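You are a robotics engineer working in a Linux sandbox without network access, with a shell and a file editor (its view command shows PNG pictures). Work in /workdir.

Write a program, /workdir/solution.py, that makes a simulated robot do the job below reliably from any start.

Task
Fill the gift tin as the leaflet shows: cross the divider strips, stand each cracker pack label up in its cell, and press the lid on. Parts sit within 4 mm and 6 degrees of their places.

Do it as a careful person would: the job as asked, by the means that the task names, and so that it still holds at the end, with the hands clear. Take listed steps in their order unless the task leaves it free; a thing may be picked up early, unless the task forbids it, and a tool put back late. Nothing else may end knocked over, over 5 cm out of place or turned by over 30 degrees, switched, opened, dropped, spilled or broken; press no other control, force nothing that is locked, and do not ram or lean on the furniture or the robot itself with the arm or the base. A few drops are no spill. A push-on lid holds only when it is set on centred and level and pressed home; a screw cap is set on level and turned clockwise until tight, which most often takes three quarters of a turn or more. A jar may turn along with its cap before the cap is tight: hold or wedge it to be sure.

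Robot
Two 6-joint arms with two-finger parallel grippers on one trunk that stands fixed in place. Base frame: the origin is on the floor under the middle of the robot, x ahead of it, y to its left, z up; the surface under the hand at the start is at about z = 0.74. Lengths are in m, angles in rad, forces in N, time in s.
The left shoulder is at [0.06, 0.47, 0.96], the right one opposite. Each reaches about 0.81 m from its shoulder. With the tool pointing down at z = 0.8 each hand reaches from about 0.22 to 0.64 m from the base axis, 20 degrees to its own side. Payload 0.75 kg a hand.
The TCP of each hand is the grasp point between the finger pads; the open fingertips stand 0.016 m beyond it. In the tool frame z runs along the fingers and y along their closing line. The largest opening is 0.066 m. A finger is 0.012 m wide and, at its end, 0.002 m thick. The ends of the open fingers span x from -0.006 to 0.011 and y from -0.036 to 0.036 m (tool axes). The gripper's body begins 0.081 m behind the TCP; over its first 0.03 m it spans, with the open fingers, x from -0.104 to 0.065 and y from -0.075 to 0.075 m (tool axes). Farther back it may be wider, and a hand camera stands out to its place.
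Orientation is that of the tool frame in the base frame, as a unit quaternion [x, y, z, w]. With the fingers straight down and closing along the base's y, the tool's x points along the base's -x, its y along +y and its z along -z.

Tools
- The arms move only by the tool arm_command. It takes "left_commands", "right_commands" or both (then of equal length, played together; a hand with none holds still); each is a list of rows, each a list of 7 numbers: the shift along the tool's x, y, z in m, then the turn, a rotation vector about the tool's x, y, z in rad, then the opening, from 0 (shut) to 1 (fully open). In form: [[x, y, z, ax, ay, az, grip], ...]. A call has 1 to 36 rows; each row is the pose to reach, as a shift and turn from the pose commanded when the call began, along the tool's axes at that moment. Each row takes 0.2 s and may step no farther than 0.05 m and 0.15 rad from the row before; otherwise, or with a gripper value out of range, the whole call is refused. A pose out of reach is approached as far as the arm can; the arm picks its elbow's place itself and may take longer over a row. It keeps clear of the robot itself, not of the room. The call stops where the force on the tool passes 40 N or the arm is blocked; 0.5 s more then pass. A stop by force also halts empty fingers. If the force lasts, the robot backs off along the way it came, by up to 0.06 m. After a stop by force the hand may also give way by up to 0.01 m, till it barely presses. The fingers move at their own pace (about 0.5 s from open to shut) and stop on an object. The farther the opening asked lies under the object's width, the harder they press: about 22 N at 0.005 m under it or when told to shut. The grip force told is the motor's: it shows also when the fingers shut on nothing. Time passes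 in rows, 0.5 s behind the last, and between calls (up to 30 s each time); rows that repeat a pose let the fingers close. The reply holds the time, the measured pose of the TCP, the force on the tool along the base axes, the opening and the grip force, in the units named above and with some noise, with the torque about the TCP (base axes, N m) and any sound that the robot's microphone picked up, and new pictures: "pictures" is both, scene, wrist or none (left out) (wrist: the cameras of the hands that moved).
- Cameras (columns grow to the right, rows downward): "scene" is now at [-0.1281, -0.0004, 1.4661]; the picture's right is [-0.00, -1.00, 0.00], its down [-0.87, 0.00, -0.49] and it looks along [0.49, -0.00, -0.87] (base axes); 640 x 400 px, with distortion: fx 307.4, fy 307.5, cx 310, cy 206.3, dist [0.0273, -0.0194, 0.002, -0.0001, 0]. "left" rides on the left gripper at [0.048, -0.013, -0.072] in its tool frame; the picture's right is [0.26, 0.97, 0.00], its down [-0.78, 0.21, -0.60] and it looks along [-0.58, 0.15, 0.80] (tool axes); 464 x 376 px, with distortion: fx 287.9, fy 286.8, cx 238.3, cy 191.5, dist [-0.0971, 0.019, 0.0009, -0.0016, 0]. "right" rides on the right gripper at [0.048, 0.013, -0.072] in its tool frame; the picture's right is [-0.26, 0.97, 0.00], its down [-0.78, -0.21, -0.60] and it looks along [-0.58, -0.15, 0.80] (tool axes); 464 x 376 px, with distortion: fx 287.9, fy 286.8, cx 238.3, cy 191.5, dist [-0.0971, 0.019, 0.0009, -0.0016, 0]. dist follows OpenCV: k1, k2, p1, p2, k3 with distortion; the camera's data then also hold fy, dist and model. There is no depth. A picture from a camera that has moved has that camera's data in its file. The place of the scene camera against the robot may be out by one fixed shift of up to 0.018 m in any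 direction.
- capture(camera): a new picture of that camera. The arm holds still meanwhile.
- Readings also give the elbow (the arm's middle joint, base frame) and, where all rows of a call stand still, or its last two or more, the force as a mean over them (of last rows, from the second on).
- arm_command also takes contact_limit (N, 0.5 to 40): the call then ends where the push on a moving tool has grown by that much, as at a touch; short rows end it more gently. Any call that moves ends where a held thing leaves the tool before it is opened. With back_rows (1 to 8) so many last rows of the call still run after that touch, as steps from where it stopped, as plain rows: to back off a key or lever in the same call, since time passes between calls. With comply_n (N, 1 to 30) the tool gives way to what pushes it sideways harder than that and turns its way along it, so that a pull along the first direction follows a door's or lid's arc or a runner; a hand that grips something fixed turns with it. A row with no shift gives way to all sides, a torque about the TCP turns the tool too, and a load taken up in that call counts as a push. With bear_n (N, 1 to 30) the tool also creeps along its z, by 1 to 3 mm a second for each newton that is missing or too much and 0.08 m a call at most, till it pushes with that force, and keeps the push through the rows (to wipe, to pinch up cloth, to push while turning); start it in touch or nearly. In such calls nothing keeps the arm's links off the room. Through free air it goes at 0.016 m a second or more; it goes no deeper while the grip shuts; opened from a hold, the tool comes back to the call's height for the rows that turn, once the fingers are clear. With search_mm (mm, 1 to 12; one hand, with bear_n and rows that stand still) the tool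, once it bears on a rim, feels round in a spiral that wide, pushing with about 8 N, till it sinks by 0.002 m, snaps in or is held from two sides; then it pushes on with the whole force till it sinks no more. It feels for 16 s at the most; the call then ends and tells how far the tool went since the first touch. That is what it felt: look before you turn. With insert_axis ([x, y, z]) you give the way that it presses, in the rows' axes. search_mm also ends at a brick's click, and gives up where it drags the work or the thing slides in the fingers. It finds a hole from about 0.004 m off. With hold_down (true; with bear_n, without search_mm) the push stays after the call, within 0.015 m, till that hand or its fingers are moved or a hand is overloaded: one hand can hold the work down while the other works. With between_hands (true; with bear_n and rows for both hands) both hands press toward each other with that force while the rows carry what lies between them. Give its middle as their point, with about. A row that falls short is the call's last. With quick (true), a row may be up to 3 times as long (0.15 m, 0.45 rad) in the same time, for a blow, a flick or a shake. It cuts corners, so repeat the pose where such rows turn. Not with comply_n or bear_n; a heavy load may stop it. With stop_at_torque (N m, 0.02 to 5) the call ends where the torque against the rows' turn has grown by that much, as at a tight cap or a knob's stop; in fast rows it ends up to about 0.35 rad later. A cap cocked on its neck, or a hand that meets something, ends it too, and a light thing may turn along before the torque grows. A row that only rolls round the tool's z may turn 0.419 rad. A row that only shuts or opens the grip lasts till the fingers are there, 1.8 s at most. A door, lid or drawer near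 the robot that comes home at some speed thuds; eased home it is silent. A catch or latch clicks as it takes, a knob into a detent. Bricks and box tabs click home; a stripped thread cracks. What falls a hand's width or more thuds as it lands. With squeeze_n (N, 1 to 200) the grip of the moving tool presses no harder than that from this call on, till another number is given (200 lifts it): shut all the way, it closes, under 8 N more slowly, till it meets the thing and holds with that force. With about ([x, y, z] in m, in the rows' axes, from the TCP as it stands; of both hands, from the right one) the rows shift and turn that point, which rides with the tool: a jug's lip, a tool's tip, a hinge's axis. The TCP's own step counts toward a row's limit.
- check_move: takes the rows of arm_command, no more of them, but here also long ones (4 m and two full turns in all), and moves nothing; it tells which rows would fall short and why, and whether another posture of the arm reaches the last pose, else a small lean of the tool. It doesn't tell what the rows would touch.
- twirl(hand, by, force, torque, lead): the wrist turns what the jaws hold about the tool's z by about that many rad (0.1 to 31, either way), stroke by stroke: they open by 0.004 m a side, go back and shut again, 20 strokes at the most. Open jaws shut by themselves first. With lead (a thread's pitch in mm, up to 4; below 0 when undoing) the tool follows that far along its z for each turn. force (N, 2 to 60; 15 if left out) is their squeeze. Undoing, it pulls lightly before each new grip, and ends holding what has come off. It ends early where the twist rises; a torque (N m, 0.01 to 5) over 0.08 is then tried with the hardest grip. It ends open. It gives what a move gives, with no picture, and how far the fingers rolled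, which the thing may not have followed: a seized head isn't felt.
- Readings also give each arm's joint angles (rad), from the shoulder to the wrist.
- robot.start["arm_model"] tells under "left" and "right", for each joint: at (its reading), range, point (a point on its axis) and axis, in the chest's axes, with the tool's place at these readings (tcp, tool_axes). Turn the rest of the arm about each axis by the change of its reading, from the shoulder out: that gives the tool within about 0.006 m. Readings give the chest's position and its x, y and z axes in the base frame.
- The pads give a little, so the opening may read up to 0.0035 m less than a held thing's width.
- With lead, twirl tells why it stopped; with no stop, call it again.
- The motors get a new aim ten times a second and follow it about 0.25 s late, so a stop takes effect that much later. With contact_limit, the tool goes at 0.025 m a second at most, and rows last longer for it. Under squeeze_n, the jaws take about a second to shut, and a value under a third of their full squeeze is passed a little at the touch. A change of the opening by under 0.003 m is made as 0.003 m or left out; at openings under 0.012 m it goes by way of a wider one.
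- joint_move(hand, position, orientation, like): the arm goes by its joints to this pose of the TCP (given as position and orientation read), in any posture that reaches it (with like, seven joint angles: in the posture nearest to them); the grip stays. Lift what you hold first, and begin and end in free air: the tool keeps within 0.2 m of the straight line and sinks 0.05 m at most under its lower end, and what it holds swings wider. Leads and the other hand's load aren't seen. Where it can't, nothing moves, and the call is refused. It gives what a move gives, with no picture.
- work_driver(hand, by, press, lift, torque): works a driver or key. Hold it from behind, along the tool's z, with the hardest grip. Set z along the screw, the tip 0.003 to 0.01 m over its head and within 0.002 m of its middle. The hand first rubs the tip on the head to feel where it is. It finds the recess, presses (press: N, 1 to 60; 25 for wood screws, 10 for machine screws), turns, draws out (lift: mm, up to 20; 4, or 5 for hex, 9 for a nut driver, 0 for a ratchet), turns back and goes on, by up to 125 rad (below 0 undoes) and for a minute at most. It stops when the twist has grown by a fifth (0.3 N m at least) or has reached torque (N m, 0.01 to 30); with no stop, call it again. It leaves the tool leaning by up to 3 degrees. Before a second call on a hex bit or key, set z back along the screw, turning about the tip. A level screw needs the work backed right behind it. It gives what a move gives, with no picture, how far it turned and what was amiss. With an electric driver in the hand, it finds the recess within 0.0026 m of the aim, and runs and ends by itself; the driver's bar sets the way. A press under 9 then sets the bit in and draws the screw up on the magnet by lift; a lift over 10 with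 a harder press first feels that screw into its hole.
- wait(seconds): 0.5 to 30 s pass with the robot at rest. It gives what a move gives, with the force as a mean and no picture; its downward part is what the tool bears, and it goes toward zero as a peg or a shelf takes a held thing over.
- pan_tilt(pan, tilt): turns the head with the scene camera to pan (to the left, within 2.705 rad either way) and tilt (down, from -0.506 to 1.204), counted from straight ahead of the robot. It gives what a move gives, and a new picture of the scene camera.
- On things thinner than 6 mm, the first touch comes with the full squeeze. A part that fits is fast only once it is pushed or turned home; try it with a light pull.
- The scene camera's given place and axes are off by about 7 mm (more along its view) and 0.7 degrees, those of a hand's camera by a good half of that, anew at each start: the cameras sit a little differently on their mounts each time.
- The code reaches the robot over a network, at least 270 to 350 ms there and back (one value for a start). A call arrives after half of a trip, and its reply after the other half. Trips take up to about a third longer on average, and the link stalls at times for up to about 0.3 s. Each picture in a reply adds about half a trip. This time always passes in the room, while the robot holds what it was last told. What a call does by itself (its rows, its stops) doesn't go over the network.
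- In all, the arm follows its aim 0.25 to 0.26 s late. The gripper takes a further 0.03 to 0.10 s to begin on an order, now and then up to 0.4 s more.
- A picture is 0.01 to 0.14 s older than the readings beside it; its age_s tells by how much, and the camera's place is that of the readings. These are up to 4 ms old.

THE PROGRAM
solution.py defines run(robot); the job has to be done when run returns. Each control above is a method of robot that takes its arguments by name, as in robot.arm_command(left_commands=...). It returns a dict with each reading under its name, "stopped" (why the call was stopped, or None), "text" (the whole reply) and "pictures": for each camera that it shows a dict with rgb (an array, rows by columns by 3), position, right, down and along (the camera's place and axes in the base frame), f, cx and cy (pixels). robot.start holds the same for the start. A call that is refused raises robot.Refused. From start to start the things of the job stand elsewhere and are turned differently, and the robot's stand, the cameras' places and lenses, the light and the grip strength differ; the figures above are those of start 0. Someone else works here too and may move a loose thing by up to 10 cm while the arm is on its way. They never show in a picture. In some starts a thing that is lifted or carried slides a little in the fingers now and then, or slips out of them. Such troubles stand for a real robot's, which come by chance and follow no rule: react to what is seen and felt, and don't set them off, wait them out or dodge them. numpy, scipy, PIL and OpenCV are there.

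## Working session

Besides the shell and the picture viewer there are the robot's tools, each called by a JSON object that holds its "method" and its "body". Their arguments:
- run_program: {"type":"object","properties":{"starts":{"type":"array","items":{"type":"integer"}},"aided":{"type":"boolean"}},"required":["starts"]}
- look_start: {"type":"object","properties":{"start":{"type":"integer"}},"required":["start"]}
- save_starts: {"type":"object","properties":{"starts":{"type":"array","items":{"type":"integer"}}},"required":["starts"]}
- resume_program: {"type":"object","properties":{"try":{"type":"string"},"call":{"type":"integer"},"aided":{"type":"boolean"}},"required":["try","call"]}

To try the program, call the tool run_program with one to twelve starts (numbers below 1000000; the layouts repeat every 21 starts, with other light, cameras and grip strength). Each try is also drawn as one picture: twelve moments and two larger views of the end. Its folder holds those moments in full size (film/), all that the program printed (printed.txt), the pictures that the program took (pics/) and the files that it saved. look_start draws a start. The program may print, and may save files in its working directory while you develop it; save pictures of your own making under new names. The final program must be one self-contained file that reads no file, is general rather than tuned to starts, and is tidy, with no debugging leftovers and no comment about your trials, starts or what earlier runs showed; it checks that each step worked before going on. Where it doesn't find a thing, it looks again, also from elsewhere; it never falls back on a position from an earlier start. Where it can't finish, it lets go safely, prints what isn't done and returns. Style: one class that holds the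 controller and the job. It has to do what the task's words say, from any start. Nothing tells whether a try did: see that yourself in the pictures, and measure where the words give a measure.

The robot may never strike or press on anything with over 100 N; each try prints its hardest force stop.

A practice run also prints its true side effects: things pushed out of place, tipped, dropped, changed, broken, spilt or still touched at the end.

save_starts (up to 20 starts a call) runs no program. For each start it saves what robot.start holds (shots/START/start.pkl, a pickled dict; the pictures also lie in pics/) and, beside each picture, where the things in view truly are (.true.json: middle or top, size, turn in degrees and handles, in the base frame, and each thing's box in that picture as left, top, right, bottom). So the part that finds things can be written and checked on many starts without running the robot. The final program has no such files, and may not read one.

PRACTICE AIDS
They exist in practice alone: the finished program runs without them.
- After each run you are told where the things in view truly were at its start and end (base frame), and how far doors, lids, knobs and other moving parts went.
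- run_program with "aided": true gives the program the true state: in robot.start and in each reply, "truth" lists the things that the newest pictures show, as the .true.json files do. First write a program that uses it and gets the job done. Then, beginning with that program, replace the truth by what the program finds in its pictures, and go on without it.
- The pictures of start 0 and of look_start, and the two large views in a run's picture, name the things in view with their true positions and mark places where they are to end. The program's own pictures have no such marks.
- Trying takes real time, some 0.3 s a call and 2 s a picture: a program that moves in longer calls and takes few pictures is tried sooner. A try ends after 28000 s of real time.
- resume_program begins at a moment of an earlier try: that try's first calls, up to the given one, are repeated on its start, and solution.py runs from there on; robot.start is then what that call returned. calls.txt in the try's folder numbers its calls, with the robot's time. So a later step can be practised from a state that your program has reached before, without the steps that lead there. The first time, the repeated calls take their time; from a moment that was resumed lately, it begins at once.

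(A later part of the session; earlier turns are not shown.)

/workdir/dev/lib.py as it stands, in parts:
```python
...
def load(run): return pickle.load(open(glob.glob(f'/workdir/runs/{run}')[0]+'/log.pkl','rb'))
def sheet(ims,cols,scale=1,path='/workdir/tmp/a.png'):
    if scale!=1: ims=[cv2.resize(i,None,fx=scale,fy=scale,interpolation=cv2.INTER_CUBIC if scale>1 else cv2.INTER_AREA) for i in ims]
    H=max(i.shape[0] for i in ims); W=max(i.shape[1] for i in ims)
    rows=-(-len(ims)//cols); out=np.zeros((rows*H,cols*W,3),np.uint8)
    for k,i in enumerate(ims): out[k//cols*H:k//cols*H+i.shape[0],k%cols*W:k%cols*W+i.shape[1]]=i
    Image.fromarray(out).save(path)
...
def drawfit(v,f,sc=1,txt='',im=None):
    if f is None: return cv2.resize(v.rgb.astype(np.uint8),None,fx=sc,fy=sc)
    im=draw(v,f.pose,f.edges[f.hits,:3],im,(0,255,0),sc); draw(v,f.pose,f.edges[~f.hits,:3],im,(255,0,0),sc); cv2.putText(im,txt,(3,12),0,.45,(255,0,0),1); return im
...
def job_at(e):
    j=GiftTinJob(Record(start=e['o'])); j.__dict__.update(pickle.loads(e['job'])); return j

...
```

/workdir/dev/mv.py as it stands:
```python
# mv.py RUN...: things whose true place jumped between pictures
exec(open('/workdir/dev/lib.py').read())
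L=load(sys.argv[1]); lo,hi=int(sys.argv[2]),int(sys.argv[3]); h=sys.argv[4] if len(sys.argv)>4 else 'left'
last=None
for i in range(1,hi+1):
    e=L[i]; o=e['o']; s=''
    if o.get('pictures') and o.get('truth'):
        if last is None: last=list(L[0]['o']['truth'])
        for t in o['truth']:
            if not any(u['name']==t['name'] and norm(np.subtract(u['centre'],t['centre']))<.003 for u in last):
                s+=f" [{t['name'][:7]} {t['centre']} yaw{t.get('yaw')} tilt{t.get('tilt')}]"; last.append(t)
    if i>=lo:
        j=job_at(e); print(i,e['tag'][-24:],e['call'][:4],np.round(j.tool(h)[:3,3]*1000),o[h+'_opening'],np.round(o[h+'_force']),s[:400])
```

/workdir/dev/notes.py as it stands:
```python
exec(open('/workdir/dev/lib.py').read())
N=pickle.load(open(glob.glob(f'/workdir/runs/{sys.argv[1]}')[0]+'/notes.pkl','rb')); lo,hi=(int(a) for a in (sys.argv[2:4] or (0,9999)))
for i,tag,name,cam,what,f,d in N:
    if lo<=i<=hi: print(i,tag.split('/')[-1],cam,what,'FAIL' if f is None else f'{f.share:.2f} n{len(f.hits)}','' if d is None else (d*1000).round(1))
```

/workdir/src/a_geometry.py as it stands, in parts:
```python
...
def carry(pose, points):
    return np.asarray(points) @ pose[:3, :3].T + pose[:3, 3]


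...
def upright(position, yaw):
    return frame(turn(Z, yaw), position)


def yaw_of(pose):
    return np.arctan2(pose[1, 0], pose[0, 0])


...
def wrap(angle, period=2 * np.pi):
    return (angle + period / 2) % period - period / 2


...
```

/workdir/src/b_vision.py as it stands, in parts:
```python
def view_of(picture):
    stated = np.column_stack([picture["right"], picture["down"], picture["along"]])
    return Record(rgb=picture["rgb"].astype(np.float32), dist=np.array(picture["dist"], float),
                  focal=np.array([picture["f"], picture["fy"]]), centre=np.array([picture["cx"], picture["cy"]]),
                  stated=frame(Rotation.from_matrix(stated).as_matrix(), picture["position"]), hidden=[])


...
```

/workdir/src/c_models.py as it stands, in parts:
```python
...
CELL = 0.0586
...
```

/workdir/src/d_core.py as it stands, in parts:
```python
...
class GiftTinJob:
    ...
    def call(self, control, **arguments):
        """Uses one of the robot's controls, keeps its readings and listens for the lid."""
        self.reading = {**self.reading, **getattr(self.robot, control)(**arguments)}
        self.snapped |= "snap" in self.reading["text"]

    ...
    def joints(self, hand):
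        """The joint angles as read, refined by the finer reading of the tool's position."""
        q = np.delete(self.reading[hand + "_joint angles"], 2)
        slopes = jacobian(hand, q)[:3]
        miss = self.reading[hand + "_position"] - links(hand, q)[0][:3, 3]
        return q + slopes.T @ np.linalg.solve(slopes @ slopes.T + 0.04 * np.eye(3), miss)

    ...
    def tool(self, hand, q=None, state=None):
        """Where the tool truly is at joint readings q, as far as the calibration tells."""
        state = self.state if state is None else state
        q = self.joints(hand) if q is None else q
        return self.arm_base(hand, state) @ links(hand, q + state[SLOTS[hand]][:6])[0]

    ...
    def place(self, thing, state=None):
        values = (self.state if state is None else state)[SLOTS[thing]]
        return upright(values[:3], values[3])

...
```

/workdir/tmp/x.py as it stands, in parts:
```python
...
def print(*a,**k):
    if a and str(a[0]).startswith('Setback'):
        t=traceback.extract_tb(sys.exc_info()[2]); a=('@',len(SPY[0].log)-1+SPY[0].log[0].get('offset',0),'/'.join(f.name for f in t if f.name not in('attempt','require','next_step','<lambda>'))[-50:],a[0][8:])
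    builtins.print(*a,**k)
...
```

{"method": "run_program", "body": {"starts": [31,39,57,68,55,40,41,21,22,23], "aided": true}}

```text
start 31: the program ran to its end; ended at 1849 s after 606 calls; force stops 0; side effects: none; picture: runs/040_start31/film.png
truly, at the start (base frame, m): gift tin middle [0.497, -0.066, 0.772], turned -87.0 degrees; divider strip middle [0.395, -0.199, 0.765], turned 8.0 degrees; divider strip middle [0.4, -0.233, 0.765], turned 8.0 degrees; divider strip middle [0.405, -0.266, 0.765], turned 8.0 degrees; divider strip middle [0.41, -0.3, 0.765], turned 8.0 degrees; seaweed cracker pack middle [0.336, -0.018, 0.767], turned -15.0 degrees; soy cracker pack middle [0.357, 0.07, 0.767], turned -106.0 degrees; soy cracker pack middle [0.606, 0.299, 0.767], turned 42.0 degrees; soy cracker pack middle [0.395, 0.164, 0.767], turned 10.0 degrees; seaweed cracker pack middle [0.542, 0.094, 0.767], turned -104.0 degrees; shrimp cracker pack middle [0.308, 0.185, 0.767], turned 3.0 degrees; seaweed cracker pack middle [0.411, 0.286, 0.767], turned 71.0 degrees; seaweed cracker pack middle [0.495, 0.282, 0.767], turned -128.0 degrees; soy cracker pack middle [0.652, 0.01, 0.767], turned -167.0 degrees; tin lid middle [0.461, -0.465, 0.794], turned -82.0 degrees; strip rack middle [0.403, -0.249, 0.749], turned -82.0 degrees
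truly, at the end (base frame, m): gift tin middle [0.294, -0.002, 0.772], turned -98.0 degrees; tin lid middle [0.294, -0.002, 0.799], turned -98.0 degrees; thumb nut middle [0.48, 0.562, 0.817], turned -90.0 degrees; lid block middle [0.461, -0.465, 0.77], turned -82.0 degrees; new heating bar middle [0.48, 0.68, 0.801], turned -90.0 degrees; scorched heating bar middle [0.53, 0.405, 0.758], turned 0.0 degrees; bar rest middle [0.53, 0.405, 0.746], turned 0.0 degrees; strip rack middle [0.403, -0.25, 0.749], turned -82.0 degrees; press bar middle [0.599, 0.68, 0.908], turned to 100.0 degrees (shut 0.0, open 100.0)
truly, parts that move: press bar turns from 0 (shut) to 100 (open) degrees: 100 at the start, 100 to 100 on the way, 100 at the end
!! 25 set_aside/take_pack/glide stopped in row 8 (left hand): the held thing left the tool; the commanded pose is now the measured one []
@ 25 bring_tin/set_aside/take_pack/glide  the left arm was stopped.
!! 65 set_aside/take_pack/glide stopped in row 8 (left hand): the held thing left the tool; the commanded pose is now the measured one []
@ 65 bring_tin/set_aside/take_pack/glide  the left arm was stopped.
@ 296 set_pack/take_pack  a seaweed pack isn't where it was.
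!! 389 set_pack/take_pack/glide stopped in row 6 (left hand): the held thing left the tool; the commanded pose is now the measured one []
@ 389 set_pack/take_pack/glide  the left arm was stopped.
!! 414 set_pack/take_pack/glide stopped in row 9 (left hand): the held thing left the tool; the commanded pose is now the measured one []
@ 414 set_pack/take_pack/glide  the left arm was stopped.
!! 524 lower_pack/watch_tin/swing  ['right hand out of reach, approached as far as the arm can: row 10 (row 10: the arm would meet the other arm; short by 0.014 m and 0.052 rad)']
@ 524 set_pack/lower_pack/watch_tin/swing  the right arm was stopped.
The tin is filled and closed.
packs 9 worst [ 2.5 -1.   0. ]
calls 607 pics 125

start 39: the program ran to its end; ended at 1338 s after 440 calls; force stops 0; side effects: none; picture: runs/040_start39/film.png
truly, at the start (base frame, m): gift tin middle [0.51, 0.03, 0.772], turned -90.0 degrees; divider strip middle [0.534, -0.097, 0.765], turned -6.0 degrees; divider strip middle [0.53, -0.131, 0.765], turned -6.0 degrees; divider strip middle [0.527, -0.165, 0.765], turned -6.0 degrees; divider strip middle [0.523, -0.199, 0.765], turned -6.0 degrees; seaweed cracker pack middle [0.302, 0.214, 0.767], turned 163.0 degrees; soy cracker pack middle [0.435, 0.186, 0.767], turned 94.0 degrees; soy cracker pack middle [0.64, 0.401, 0.767], turned 67.0 degrees; soy cracker pack middle [0.526, 0.27, 0.767], turned 141.0 degrees; seaweed cracker pack middle [0.352, 0.334, 0.767], turned 68.0 degrees; shrimp cracker pack middle [0.51, 0.391, 0.767], turned 123.0 degrees; seaweed cracker pack middle [0.616, 0.17, 0.767], turned 131.0 degrees; seaweed cracker pack middle [0.431, 0.331, 0.767], turned 82.0 degrees; soy cracker pack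 middle [0.675, 0.048, 0.767], turned -87.0 degrees; tin lid middle [0.569, -0.35, 0.794], turned -109.0 degrees; scorched heating bar middle [0.53, 0.505, 0.758], turned 0.0 degrees
truly, at the end (base frame, m): gift tin middle [0.285, 0.011, 0.772], turned -91.0 degrees; tin lid middle [0.286, 0.01, 0.8], turned -91.0 degrees; thumb nut middle [0.48, 0.662, 0.817], turned -90.0 degrees; scorched heating bar middle [0.53, 0.505, 0.758], turned 0.0 degrees; bar rest middle [0.53, 0.505, 0.746], turned 0.0 degrees; lid block middle [0.569, -0.35, 0.77], turned -109.0 degrees; new heating bar middle [0.48, 0.78, 0.801], turned -90.0 degrees
The tin is filled and closed.
packs 9 worst [ 2.1 -1.   0. ]
calls 441 pics 81

start 57: the program ran to its end; ended at 1620 s after 523 calls; force stops 0; side effects: none; picture: runs/040_start57/film.png
truly, at the start (base frame, m): gift tin middle [0.602, -0.048, 0.772], turned 90.0 degrees; divider strip middle [0.56, -0.164, 0.765], turned 0.0 degrees; divider strip middle [0.56, -0.198, 0.765], turned 0.0 degrees; divider strip middle [0.56, -0.232, 0.765], turned 0.0 degrees; divider strip middle [0.56, -0.266, 0.765], turned 0.0 degrees; seaweed cracker pack middle [0.41, 0.018, 0.767], turned -81.0 degrees; soy cracker pack middle [0.371, 0.375, 0.767], turned 164.0 degrees; soy cracker pack middle [0.322, 0.105, 0.767], turned -102.0 degrees; soy cracker pack middle [0.431, 0.157, 0.767], turned 15.0 degrees; seaweed cracker pack middle [0.625, 0.133, 0.767], turned 160.0 degrees; shrimp cracker pack middle [0.57, 0.229, 0.767], turned 71.0 degrees; seaweed cracker pack middle [0.429, 0.274, 0.767], turned -53.0 degrees; seaweed cracker pack middle [0.599, 0.344, 0.767], turned 73.0 degrees; soy cracker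 pack middle [0.724, 0.176, 0.767], turned 0.0 degrees; tin lid middle [0.481, -0.396, 0.794], turned -100.0 degrees; strip rack middle [0.56, -0.215, 0.749], turned -90.0 degrees
truly, at the end (base frame, m): gift tin middle [0.293, 0.008, 0.772], turned 91.0 degrees; tin lid middle [0.293, 0.008, 0.799], turned -89.0 degrees; lid block middle [0.481, -0.396, 0.77], turned -100.0 degrees; thumb nut middle [0.53, 0.612, 0.817], turned -90.0 degrees; scorched heating bar middle [0.58, 0.455, 0.758], turned 0.0 degrees; bar rest middle [0.58, 0.455, 0.746], turned 0.0 degrees; new heating bar middle [0.53, 0.73, 0.801], turned -90.0 degrees
!! 43 set_aside/take_pack/glide stopped in row 10 (left hand): the held thing left the tool; the commanded pose is now the measured one []
@ 43 bring_tin/set_aside/take_pack/glide  the left arm was stopped.
@ 293 set_pack/take_pack  a seaweed pack isn't where it was.
The tin is filled and closed.
packs 9 worst [ 2.8 -1.   0. ]
calls 524 pics 100

start 68: the program ran to its end; ended at 1341 s after 446 calls; force stops 0; side effects: none; picture: runs/040_start68/film.png
truly, at the start (base frame, m): gift tin middle [0.378, -0.005, 0.772], turned -93.0 degrees; divider strip middle [0.52, -0.135, 0.765], turned 4.0 degrees; divider strip middle [0.522, -0.169, 0.765], turned 4.0 degrees; divider strip middle [0.524, -0.203, 0.765], turned 4.0 degrees; divider strip middle [0.526, -0.237, 0.765], turned 4.0 degrees; seaweed cracker pack middle [0.597, -0.071, 0.767], turned -61.0 degrees; soy cracker pack middle [0.527, 0.188, 0.767], turned 48.0 degrees; soy cracker pack middle [0.34, 0.202, 0.767], turned 139.0 degrees; soy cracker pack middle [0.433, 0.182, 0.767], turned 23.0 degrees; seaweed cracker pack middle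 [0.386, 0.294, 0.767], turned -110.0 degrees; shrimp cracker pack middle [0.52, 0.104, 0.767], turned 107.0 degrees; seaweed cracker pack middle [0.711, 0.24, 0.767], turned 156.0 degrees; seaweed cracker pack middle [0.648, 0.132, 0.767], turned -179.0 degrees; soy cracker pack middle [0.631, 0.282, 0.767], turned 13.0 degrees; tin lid middle [0.393, -0.387, 0.794], turned -61.0 degrees; strip rack middle [0.523, -0.186, 0.749], turned -86.0 degrees
truly, at the end (base frame, m): gift tin middle [0.298, 0.006, 0.772], turned -92.0 degrees; tin lid middle [0.298, 0.005, 0.8], turned -92.0 degrees; lid block middle [0.393, -0.387, 0.77], turned -61.0 degrees; thumb nut middle [0.48, 0.662, 0.817], turned -90.0 degrees; scorched heating bar middle [0.53, 0.505, 0.758], turned 0.0 degrees; bar rest middle [0.53, 0.505, 0.746], turned 0.0 degrees; new heating bar middle [0.48, 0.78, 0.801], turned -90.0 degrees
The tin is filled and closed.
packs 9 worst [ 2.5 -1.   0. ]
calls 447 pics 79

start 55: the program ran to its end; ended at 1412 s after 471 calls; force stops 0; side effects: none; picture: runs/040_start55/film.png
truly, at the start (base frame, m): gift tin middle [0.467, 0.017, 0.772], turned -88.0 degrees; divider strip middle [0.506, -0.122, 0.765], turned 0.0 degrees; divider strip middle [0.506, -0.156, 0.765], turned 0.0 degrees; divider strip middle [0.506, -0.19, 0.765], turned 0.0 degrees; divider strip middle [0.506, -0.224, 0.765], turned 0.0 degrees; seaweed cracker pack middle [0.569, 0.248, 0.767], turned -2.0 degrees; soy cracker pack middle [0.726, 0.283, 0.767], turned 79.0 degrees; soy cracker pack middle [0.38, 0.422, 0.767], turned -30.0 degrees; soy cracker pack middle [0.24, 0.081, 0.767], turned 91.0 degrees; seaweed cracker pack middle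 [0.469, 0.183, 0.767], turned -19.0 degrees; shrimp cracker pack middle [0.511, 0.377, 0.767], turned 44.0 degrees; seaweed cracker pack middle [0.364, 0.247, 0.767], turned 49.0 degrees; seaweed cracker pack middle [0.479, 0.272, 0.767], turned 104.0 degrees; soy cracker pack middle [0.627, 0.388, 0.767], turned 173.0 degrees; tin lid middle [0.39, -0.347, 0.794], turned -88.0 degrees; strip rack middle [0.506, -0.173, 0.749], turned -90.0 degrees
truly, at the end (base frame, m): gift tin middle [0.297, 0.008, 0.772], turned -90.0 degrees; tin lid middle [0.297, 0.008, 0.799], turned -90.0 degrees; lid block middle [0.39, -0.347, 0.77], turned -88.0 degrees; thumb nut middle [0.48, 0.662, 0.817], turned -90.0 degrees; scorched heating bar middle [0.53, 0.505, 0.758], turned 0.0 degrees; bar rest middle [0.53, 0.505, 0.746], turned 0.0 degrees; new heating bar middle [0.48, 0.78, 0.801], turned -90.0 degrees
The tin is filled and closed.
packs 9 worst [ 2.7 -1.   0. ]
calls 472 pics 84

start 40: the program ran to its end; ended at 1678 s after 549 calls; force stops 0; side effects: none; picture: runs/040_start40/film.png
truly, at the start (base frame, m): gift tin middle [0.51, -0.02, 0.772], turned -90.0 degrees; divider strip middle [0.513, -0.157, 0.765], turned 18.0 degrees; divider strip middle [0.523, -0.19, 0.765], turned 18.0 degrees; divider strip middle [0.534, -0.222, 0.765], turned 18.0 degrees; divider strip middle [0.544, -0.254, 0.765], turned 18.0 degrees; seaweed cracker pack middle [0.465, 0.354, 0.767], turned 105.0 degrees; soy cracker pack middle [0.288, 0.164, 0.767], turned -21.0 degrees; soy cracker pack middle [0.515, 0.235, 0.767], turned -84.0 degrees; soy cracker pack middle [0.547, 0.161, 0.767], turned -3.0 degrees; seaweed cracker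 pack middle [0.364, 0.311, 0.767], turned -116.0 degrees; shrimp cracker pack middle [0.426, 0.12, 0.767], turned 101.0 degrees; seaweed cracker pack middle [0.664, -0.046, 0.767], turned -4.0 degrees; seaweed cracker pack middle [0.685, 0.254, 0.767], turned -5.0 degrees; soy cracker pack middle [0.639, 0.377, 0.767], turned -3.0 degrees; tin lid middle [0.481, -0.451, 0.794], turned -121.0 degrees; strip rack middle [0.529, -0.206, 0.749], turned -72.0 degrees
truly, at the end (base frame, m): gift tin middle [0.292, 0.007, 0.772], turned -91.0 degrees; tin lid middle [0.293, 0.007, 0.8], turned -91.0 degrees; thumb nut middle [0.48, 0.612, 0.817], turned -90.0 degrees; lid block middle [0.481, -0.451, 0.77], turned -121.0 degrees; scorched heating bar middle [0.53, 0.455, 0.758], turned 0.0 degrees; bar rest middle [0.53, 0.455, 0.746], turned 0.0 degrees; new heating bar middle [0.48, 0.73, 0.801], turned -90.0 degrees; press bar middle [0.599, 0.73, 0.908], turned to 100.0 degrees (shut 0.0, open 100.0)
truly, parts that move: press bar turns from 0 (shut) to 100 (open) degrees: 100 at the start, 100 to 100 on the way, 100 at the end
@ 252 set_pack/lower_pack  the pack catches above its cell.
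!! 343 set_pack/lower_pack/swing stopped in row 14 (left hand): the held thing left the tool; the commanded pose is now the measured one []
@ 343 set_pack/lower_pack/swing  the left arm was stopped.
The tin is filled and closed.
packs 9 worst [ 3.7 -1.   0. ]
calls 550 pics 96

start 41: the program ran to its end; ended at 1802 s after 574 calls; force stops 0; side effects: none; picture: runs/040_start41/film.png
truly, at the start (base frame, m): gift tin middle [0.496, -0.065, 0.772], turned 88.0 degrees; divider strip middle [0.48, -0.249, 0.765], turned -18.0 degrees; divider strip middle [0.469, -0.282, 0.765], turned -18.0 degrees; divider strip middle [0.459, -0.314, 0.765], turned -18.0 degrees; divider strip middle [0.449, -0.347, 0.765], turned -18.0 degrees; seaweed cracker pack middle [0.653, 0.014, 0.767], turned 80.0 degrees; soy cracker pack middle [0.339, -0.023, 0.767], turned -77.0 degrees; soy cracker pack middle [0.299, 0.106, 0.767], turned 37.0 degrees; soy cracker pack middle [0.333, -0.211, 0.767], turned 86.0 degrees; seaweed cracker pack middle [0.47, 0.088, 0.767], turned 158.0 degrees; shrimp cracker pack middle [0.425, 0.194, 0.767], turned 175.0 degrees; seaweed cracker pack middle [0.736, 0.253, 0.767], turned 162.0 degrees; seaweed cracker pack middle [0.562, 0.085, 0.767], turned -136.0 degrees; soy cracker pack middle [0.475, 0.327, 0.767], turned 105.0 degrees; tin lid middle [0.569, -0.49, 0.794], turned -89.0 degrees; strip rack middle [0.464, -0.298, 0.749], turned -108.0 degrees
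truly, at the end (base frame, m): gift tin middle [0.296, 0.001, 0.772], turned 90.0 degrees; tin lid middle [0.296, 0.001, 0.799], turned 0.0 degrees; thumb nut middle [0.48, 0.562, 0.817], turned -90.0 degrees; new heating bar middle [0.48, 0.68, 0.801], turned -90.0 degrees; scorched heating bar middle [0.53, 0.405, 0.758], turned 0.0 degrees; strip rack middle [0.463, -0.3, 0.749], turned -108.0 degrees; bar rest middle [0.53, 0.405, 0.746], turned 0.0 degrees; lid block middle [0.569, -0.49, 0.77], turned -89.0 degrees; press bar middle [0.599, 0.68, 0.908], turned to 100.0 degrees (shut 0.0, open 100.0)
truly, parts that move: press bar turns from 0 (shut) to 100 (open) degrees: 100 at the start, 100 to 100 on the way, 100 at the end
@ 458 lay_lid  the lid in the hand can't be seen.
@ 501 lay_lid  the lid in the hand can't be seen.
The tin is filled and closed.
packs 9 worst [ 3.4 -1.   0. ]
calls 575 pics 105

start 21: the program ran to its end; ended at 1369 s after 453 calls; force stops 0; side effects: none; picture: runs/040_start21/film.png
truly, at the start (base frame, m): gift tin middle [0.523, 0.014, 0.772], turned -88.0 degrees; divider strip middle [0.521, -0.118, 0.765], turned -2.0 degrees; divider strip middle [0.52, -0.152, 0.765], turned -2.0 degrees; divider strip middle [0.519, -0.186, 0.765], turned -2.0 degrees; divider strip middle [0.518, -0.22, 0.765], turned -2.0 degrees; seaweed cracker pack middle [0.294, 0.079, 0.767], turned 13.0 degrees; soy cracker pack middle [0.354, 0.173, 0.767], turned 73.0 degrees; soy cracker pack middle [0.353, 0.442, 0.767], turned 82.0 degrees; soy cracker pack middle [0.378, 0.025, 0.767], turned -82.0 degrees; seaweed cracker pack middle [0.298, 0.286, 0.767], turned -118.0 degrees; shrimp cracker pack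 middle [0.72, 0.401, 0.767], turned 162.0 degrees; seaweed cracker pack middle [0.552, 0.174, 0.767], turned 128.0 degrees; seaweed cracker pack middle [0.678, 0.287, 0.767], turned 52.0 degrees; soy cracker pack middle [0.439, 0.199, 0.767], turned 114.0 degrees; tin lid middle [0.387, -0.365, 0.794], turned -115.0 degrees; scorched heating bar middle [0.53, 0.505, 0.758], turned 0.0 degrees
truly, at the end (base frame, m): gift tin middle [0.292, 0.0, 0.772], turned -90.0 degrees; tin lid middle [0.292, 0.0, 0.799], turned -91.0 degrees; lid block middle [0.387, -0.365, 0.77], turned -115.0 degrees; thumb nut middle [0.48, 0.662, 0.817], turned -90.0 degrees; scorched heating bar middle [0.53, 0.505, 0.758], turned 0.0 degrees; bar rest middle [0.53, 0.505, 0.746], turned 0.0 degrees; new heating bar middle [0.48, 0.78, 0.801], turned -90.0 degrees
The tin is filled and closed.
packs 9 worst [ 1.9 -1.   0. ]
calls 454 pics 82

start 22: the program ran to its end; ended at 1385 s after 454 calls; force stops 0; side effects: none; picture: runs/040_start22/film.png
truly, at the start (base frame, m): gift tin middle [0.515, 0.04, 0.772], turned -89.0 degrees; divider strip middle [0.544, -0.11, 0.765], turned 2.0 degrees; divider strip middle [0.546, -0.144, 0.765], turned 2.0 degrees; divider strip middle [0.547, -0.178, 0.765], turned 2.0 degrees; divider strip middle [0.549, -0.212, 0.765], turned 2.0 degrees; seaweed cracker pack middle [0.653, -0.056, 0.767], turned 89.0 degrees; soy cracker pack middle [0.416, 0.275, 0.767], turned 15.0 degrees; soy cracker pack middle [0.634, 0.273, 0.767], turned 88.0 degrees; soy cracker pack middle [0.35, 0.149, 0.767], turned -107.0 degrees; seaweed cracker pack middle [0.546, 0.376, 0.767], turned -170.0 degrees; shrimp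 cracker pack middle [0.556, 0.292, 0.767], turned -139.0 degrees; seaweed cracker pack middle [0.564, 0.182, 0.767], turned -69.0 degrees; seaweed cracker pack middle [0.478, 0.193, 0.767], turned -167.0 degrees; soy cracker pack middle [0.654, 0.357, 0.767], turned -47.0 degrees; tin lid middle [0.427, -0.349, 0.794], turned -87.0 degrees; strip rack middle [0.546, -0.161, 0.749], turned -88.0 degrees
truly, at the end (base frame, m): gift tin middle [0.294, -0.001, 0.772], turned -89.0 degrees; tin lid middle [0.294, -0.001, 0.8], turned -89.0 degrees; lid block middle [0.427, -0.349, 0.77], turned -87.0 degrees; thumb nut middle [0.48, 0.662, 0.817], turned -90.0 degrees; scorched heating bar middle [0.53, 0.505, 0.758], turned 0.0 degrees; bar rest middle [0.53, 0.505, 0.746], turned 0.0 degrees; new heating bar middle [0.48, 0.78, 0.801], turned -90.0 degrees
The tin is filled and closed.
packs 9 worst [ 1.9 -1.   0. ]
calls 455 pics 83

start 23: the program ran to its end; ended at 1424 s after 480 calls; force stops 0; side effects: none; picture: runs/040_start23/film.png
truly, at the start (base frame, m): gift tin middle [0.484, 0.036, 0.772], turned -90.0 degrees; divider strip middle [0.502, -0.088, 0.765], turned 2.0 degrees; divider strip middle [0.503, -0.122, 0.765], turned 2.0 degrees; divider strip middle [0.504, -0.156, 0.765], turned 2.0 degrees; divider strip middle [0.505, -0.19, 0.765], turned 2.0 degrees; seaweed cracker pack middle [0.456, 0.184, 0.767], turned -112.0 degrees; soy cracker pack middle [0.708, 0.364, 0.767], turned 105.0 degrees; soy cracker pack middle [0.472, 0.326, 0.767], turned 49.0 degrees; soy cracker pack middle [0.658, 0.177, 0.767], turned -7.0 degrees; seaweed cracker pack middle [0.311, 0.073, 0.767], turned -179.0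 degrees; shrimp cracker pack middle [0.609, 0.356, 0.767], turned 104.0 degrees; seaweed cracker pack middle [0.572, 0.182, 0.767], turned -167.0 degrees; seaweed cracker pack middle [0.643, 0.281, 0.767], turned -175.0 degrees; soy cracker pack middle [0.365, 0.238, 0.767], turned 138.0 degrees; tin lid middle [0.517, -0.34, 0.794], turned -82.0 degrees; strip rack middle [0.503, -0.139, 0.749], turned -88.0 degrees
truly, at the end (base frame, m): gift tin middle [0.296, 0.01, 0.772], turned -90.0 degrees; tin lid middle [0.296, 0.01, 0.799], turned 0.0 degrees; thumb nut middle [0.48, 0.662, 0.817], turned -90.0 degrees; scorched heating bar middle [0.53, 0.505, 0.758], turned 0.0 degrees; lid block middle [0.517, -0.34, 0.77], turned -82.0 degrees; bar rest middle [0.53, 0.505, 0.746], turned 0.0 degrees; new heating bar middle [0.48, 0.78, 0.801], turned -90.0 degrees
The tin is filled and closed.
packs 9 worst [ 2.9 -1.   0. ]
calls 481 pics 86
```

```bash
cd /workdir; cat > dev/offs.py <<'EOF'
# offs.py RUNGLOB: mean true offset of each pack from its cell over the pictures before the lid
exec(open('/workdir/dev/lib.py').read())
import collections
ALL=collections.defaultdict(list)
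for d in sorted(sum((glob.glob('/workdir/runs/'+a) for a in sys.argv[1:]),[])):
    L=pickle.load(open(d+'/log.pkl','rb')); seen={}
    k=[i for i,e in enumerate(L) if 'take_lid' in e['tag']]
    T=None
    for e in L[:k[0] if k else None]:
        tr=(e['o'].get('truth') or []) if e['o'].get('pictures') else []
        t=[t for t in tr if 'gift' in t['name']]
        if not t: continue
        T=upright(t[0]['centre'],wrap(np.radians(t[0]['yaw']),np.pi/2))
        for t in tr:
            p=carry(inv(T),t['centre'])
            if 'pack' in t['name'] and np.abs(p[:2]).max()<.09 and p[2]<.002:
                c=np.rint(p[:2]/CELL).astype(int); seen[tuple(c)]=(p[:2]-c*CELL)*1000
    print(d[14:],' '.join(f'{c[0]:+d}{c[1]:+d}:({o[0]:.1f},{o[1]:.1f})'+'*'*int(norm(o)>2.9) for c,o in sorted(seen.items())))
    for c,o in seen.items(): ALL[c].append(o)
for c in sorted(ALL): print(c,np.mean(ALL[c],0),np.std(ALL[c],0))
EOF
python3 dev/offs.py '040*' '033*'; python3 dev/mv.py 040_start40 244 254 | cut -c1-250;  python3 dev/mv.py 040_start40 340 349 | cut -c1-250; python3 dev/notes.py 040_start40 244 254
```

```text
033_start10 -1+0:(-0.4,0.0) -1+1:(-1.4,0.4) +0-1:(0.0,-0.4) +0+0:(0.0,0.0) +0+1:(0.0,-0.6) +1-1:(-1.6,-0.4) +1+0:(-1.6,-1.0) +1+1:(-0.6,0.4)
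033_start17 -1-1:(0.6,-1.4) -1+0:(0.6,-1.0) -1+1:(-0.4,0.4) +0-1:(2.0,-0.4) +0+0:(0.0,0.0) +0+1:(-0.0,-0.6) +1-1:(2.4,-0.3) +1+0:(-0.6,0.0) +1+1:(0.4,1.4)
033_start18 -1-1:(0.6,0.6) -1+0:(1.6,-1.0) -1+1:(-1.4,0.5) +0-1:(-0.0,-0.4) +0+0:(-0.0,-1.0) +0+1:(0.0,-0.6) +1+0:(-0.6,-1.0) +1+1:(0.4,-1.6)
033_start19 -1-1:(0.6,-1.4) -1+0:(0.6,-2.0) -1+1:(-1.4,-0.6) +0-1:(1.0,-1.4) +0+0:(1.0,-1.0) +0+1:(-0.0,0.4) +1-1:(-0.6,-0.4) +1+0:(0.4,0.0) +1+1:(0.4,0.4)
033_start20 -1-1:(-1.4,-1.4) -1+0:(1.6,0.0) -1+1:(-0.4,0.4) +0-1:(0.0,-0.4) +0+0:(1.0,-2.0) +0+1:(0.0,-1.6) +1-1:(-0.6,0.6) +1+0:(-1.6,-2.0) +1+1:(1.4,-0.6)
033_start25 -1-1:(1.6,-0.4) -1+0:(1.6,-1.0) -1+1:(-0.4,1.4) +0-1:(0.0,0.6) +0+0:(1.0,0.0) +0+1:(1.0,-0.6) +1-1:(0.4,-0.4) +1+0:(-0.6,0.0) +1+1:(-0.6,-0.6)
033_start27 -1-1:(-0.4,0.6) -1+0:(0.6,-1.0) -1+1:(-1.4,1.4) +0-1:(0.0,0.6) +0+0:(-1.0,-1.0) +0+1:(0.0,-1.6) +1-1:(-0.6,0.6) +1+0:(-0.6,1.0) +1+1:(0.4,-0.6)
033_start34 -1-1:(0.7,-2.7) -1+0:(0.4,-0.1) -1+1:(0.2,0.5) +0-1:(0.2,-0.6) +0+0:(-1.0,-0.1) +0+1:(1.0,-1.3) +1-1:(2.7,0.7) +1+0:(-0.4,0.1) +1+1:(1.4,0.9)
033_start36 -1-1:(0.6,1.6) -1+0:(0.6,1.0) -1+1:(-0.4,1.4) +0-1:(-0.0,0.6) +0+0:(0.0,0.0) +0+1:(-1.0,-1.6) +1+0:(-0.6,-0.0) +1+1:(-1.6,0.4)
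033_start47 -1-1:(0.6,0.6) -1+0:(0.6,0.0) -1+1:(-0.4,1.4) +0-1:(0.0,-0.4) +0+0:(0.0,1.0) +0+1:(0.0,-0.6) +1-1:(-2.6,-0.4) +1+0:(-0.6,0.0) +1+1:(-0.6,-1.6)
040_start21 -1-1:(-0.4,0.6) -1+0:(0.6,-1.0) -1+1:(-0.4,0.4) +0-1:(-1.0,0.6) +0+0:(-1.0,0.0) +0+1:(0.0,-1.6) +1-1:(-1.6,-0.4) +1+0:(-1.6,-1.0) +1+1:(-0.6,0.4)
040_start22 -1-1:(0.6,-0.4) -1+0:(1.6,-1.0) -1+1:(-1.4,0.5) +0-1:(0.0,1.6) +0+0:(0.0,1.0) +0+1:(0.0,-0.6) +1-1:(0.4,-1.4) +1+0:(-0.6,1.0) +1+1:(-0.6,-0.6)
040_start23 -1-1:(-2.4,1.6) -1+0:(0.6,-1.0) -1+1:(0.6,-0.6) +0-1:(0.0,-0.4) +0+0:(0.0,0.0) +0+1:(0.0,-1.6) +1-1:(-1.6,0.6) +1+0:(-1.6,0.0) +1+1:(0.4,-0.6)
040_start31 -1-1:(0.2,-0.1) -1+0:(1.0,-0.0) -1+1:(-0.8,-2.3) +0-1:(0.1,0.1) +0+0:(-1.0,-0.1) +0+1:(1.0,-0.9) +1-1:(-0.9,0.1) +1+0:(-1.0,0.0) +1+1:(-1.1,-1.0)
040_start39 -1-1:(0.6,-1.4) -1+0:(1.6,-1.0) -1+1:(-0.4,-0.6) +0-1:(2.0,0.6) +0+0:(-0.0,0.0) +0+1:(0.0,-1.6) +1-1:(-0.5,-1.4) +1+0:(-0.6,0.0) +1+1:(0.4,0.4)
040_start40 -1-1:(-0.4,0.6) -1+0:(0.6,-1.0) -1+1:(-3.5,1.3)* +0-1:(0.0,0.6) +0+0:(-1.0,1.0) +0+1:(-0.0,-0.6) +1-1:(-1.6,0.6) +1+0:(-0.6,2.0) +1+1:(-0.6,1.4)
040_start41 -1-1:(1.6,0.6) -1+0:(1.6,-3.0)* -1+1:(0.6,-1.6) +0-1:(1.0,-0.4) +0+0:(1.0,0.0) +0+1:(-0.0,-0.6) +1-1:(1.5,-1.4) +1+0:(0.4,0.0) +1+1:(0.4,1.4)
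040_start55 -1-1:(-0.4,-0.4) -1+0:(0.6,-1.0) -1+1:(-1.4,-0.6) +0-1:(1.0,0.6) +0+0:(1.0,-1.0) +0+1:(-1.0,-0.6) +1-1:(0.4,0.6) +1+0:(0.4,1.0) +1+1:(-2.6,-0.6)
040_start57 -1-1:(0.5,-0.4) -1+0:(1.5,-1.0) -1+1:(-0.4,0.5) +0-1:(-1.1,-0.4) +0+0:(0.9,-2.0) +0+1:(1.0,-2.6) +1-1:(-0.6,-0.5) +1+0:(-0.6,-1.0) +1+1:(1.5,-0.7)
040_start68 -1-1:(-2.4,-0.5) -1+0:(-0.4,-0.0) -1+1:(-0.5,2.4) +0-1:(-2.0,0.6) +0+0:(-1.0,1.0) +0+1:(0.0,-1.6) +1-1:(-1.6,-0.4) +1+0:(-1.6,-2.0) +1+1:(-0.6,0.4)
(np.int64(-1), np.int64(-1)) [ 0.06 -0.2 ] [1.09 1.09]
(np.int64(-1), np.int64(0)) [ 0.86 -0.76] [0.62 0.83]
(np.int64(-1), np.int64(1)) [-0.74  0.32] [0.88 1.1 ]
(np.int64(0), np.int64(-1)) [0.17 0.06] [0.92 0.67]
(np.int64(0), np.int64(0)) [-0.   -0.21] [0.77 0.87]
(np.int64(0), np.int64(1)) [ 0.1  -1.05] [0.53 0.65]
(np.int64(1), np.int64(-1)) [-0.37 -0.2 ] [1.4 0.7]
(np.int64(1), np.int64(0)) [-0.71 -0.14] [0.63 0.97]
(np.int64(1), np.int64(1)) [-0.12 -0.04] [0.99 0.92]
244 set_pack/take_pack/glide arm_ [687. 254. 874.] 0.0475 [16. -4.  0.] 
245 et_pack/lower_pack/swing arm_ [505. 104. 892.] 0.0475 [ 21. -16.  -2.] 
246 et_pack/lower_pack/swing arm_ [319.  65. 878.] 0.0475 [-6. 10. -1.] 
247 et_pack/lower_pack/swing arm_ [298.  63. 878.] 0.0475 [ 2. -5. -1.] 
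248 lower_pack/swing/jump join [299.  63. 879.] 0.0475 [ 2. -5. -3.] 
249 ck/lower_pack/check_pack capt [299.  63. 879.] 0.0475 [ 2. -5. -3.]  [seaweed [0.293, 0.073, 0.848] yaw125.0 tilt1]
250 et_pack/lower_pack/glide arm_ [299.  63. 867.] 0.0475 [ 1.  0. -2.] 
251 et_pack/lower_pack/glide arm_ [299.  62. 841.] 0.0475 [-1.  2. -1.] 
252 et_pack/lower_pack/glide arm_ [300.  61. 835.] 0.0475 [-8. 18.  0.] 
253 withdraw_both/withdraw arm_ [300.  61. 835.] 0.0475 [-8. 15.  1.] 
254 draw_both/withdraw/glide arm_ [299.  61. 889.] 0.0475 [-5. 14. -3.] 
340 set_pack/take_pack/glide arm_ [492.  87. 800.] 0.0658 [-10.   9.  -2.] 
341 take_pack/grasp/squeeze arm_ [493.  86. 800.] 0.0482 [ 8. -7.  1.] 
342 set_pack/take_pack/glide arm_ [493.  86. 876.] 0.0482 [ 2. -0. -2.] 
343 et_pack/lower_pack/swing arm_ [427.  47. 878.] 0.0188 [-3.  3. -0.] 
344 withdraw_both/withdraw arm_ [427.  47. 878.] 0.0 [-3.  3. -1.] 
345 aw_both/withdraw/squeeze arm_ [427.  47. 879.] 0.012 [-2.  4. -1.] 
346 withdraw/park/swing arm_ [ 306.  468. 1052.] 0.0659 [ 2. -1. -1.] 
347 park/swing/jump join [ 306.  468. 1051.] 0.0659 [-5. -0. -3.] 
348 look_over capt [ 306.  468. 1051.] 0.0659 [-5. -0. -3.]  [seaweed [0.416, 0.054, 0.767] yaw-4.0 tilt0]
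349 ook_over/study_tin/swing arm_ [298.  21. 917.] 0.0659 [-2.  2. -1.] 
249 check_pack left left 0.90 n68 [-0.5  0.2  0.6 -2.4 -0.8  0. ]
249 check_pack left tin 0.92 n61 
```

```bash
cd /workdir; cat dev/notes.py; cat > dev/fits.py <<'EOF'
# fits.py RUN call...: draws the fits noted at these calls
exec(open('/workdir/dev/lib.py').read())
ims=[]
for a in sys.argv[1:]:
    run,cs=a.split(':'); L=load(run); off=L[0].get('offset',0); N=pickle.load(open(f'/workdir/runs/{run}/notes.pkl','rb'))
    for c in map(int,cs.split(',')):
        e=L[c-off]; cam=list(e['o']['pictures'])[0]; v=view_of(e['o']['pictures'][cam]); im=cv2.resize(v.rgb.astype(np.uint8),None,fx=1.5,fy=1.5,interpolation=cv2.INTER_CUBIC)
        for n in N:
            if n[0]==c-off and n[5]: im=drawfit(v,n[5],1.5,f'{run} {c}',im)
        ims.append(im)
sheet(ims,2)
EOF
python3 dev/fits.py 040_start40:249 040_start41:458,501; python3 dev/notes.py 040_start41 452 460;  python3 dev/notes.py 040_start41 495 503; python3 dev/notes.py 040_start41 535 548; python3 - <<'EOF'
exec(open('/workdir/dev/lib.py').read())
L=load('040_start40')
for i in (249,250,251,252):
    j=job_at(L[i]); j.reading=L[i]['o']; T=j.place('tin'); P=j.tool('left')@j.load['left'].pose
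    print(i,'tin',T[:3,3]*1000,np.degrees(yaw_of(T)),'pack top',P[:3,3]*1000,'axis',P[:3,2],j.joints('left'))
print([t for t in L[249]['o']['truth'] if 'gift' in t['name']])
EOF
```

```text
exec(open('/workdir/dev/lib.py').read())
N=pickle.load(open(glob.glob(f'/workdir/runs/{sys.argv[1]}')[0]+'/notes.pkl','rb')); lo,hi=(int(a) for a in (sys.argv[2:4] or (0,9999)))
for i,tag,name,cam,what,f,d in N:
    if lo<=i<=hi: print(i,tag.split('/')[-1],cam,what,'FAIL' if f is None else f'{f.share:.2f} n{len(f.hits)}','' if d is None else (d*1000).round(1))
458 lay_lid scene right FAIL [0. 0. 0. 0. 0. 0.]
501 lay_lid scene right FAIL [0. 0. 0. 0. 0. 0.]
540 lay_lid scene right 0.66 n97 [ 0.   2.1 -1.   3.3  6.5  6.2]
542 watch_tin left tin 0.79 n109 
545 lay_lid left right 0.86 n97 [  2.7  -2.3  -5.   -8.  -62.1  -5.2]
547 lay_lid left right 0.87 n110 [ 0.2  0.2 -0.1  1.2 -4.5  0.9]
249 tin [297.89  11.45 739.81] -0.7619245742954814 pack top [298.56  70.17 874.6 ] axis [0. 0. 1.] [ 1.13  0.89  0.87 -0.24  1.93 -0.49]
250 tin [298.66  11.28 739.79] -0.8871712061113848 pack top [299.66  70.07 863.81] axis [0. 0. 1.] [ 1.13  0.9   0.88 -0.24  1.9  -0.48]
251 tin [298.66  11.28 739.79] -0.8871712061113848 pack top [299.45  69.64 837.79] axis [0. 0. 1.] [ 1.13  0.93  0.9  -0.24  1.85 -0.47]
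252 tin [298.66  11.28 739.79] -0.8871712061113848 pack top [299.93  68.09 831.59] axis [-0.  0.  1.] [ 1.13  0.95  0.9  -0.24  1.83 -0.46]
[{'name': 'gift tin', 'centre': [0.293, 0.014, 0.772], 'size': [0.179, 0.179, 0.064], 'yaw': -91.0, 'tilt': 0, 'foot_top_z': [0.74, 0.804]}]
```

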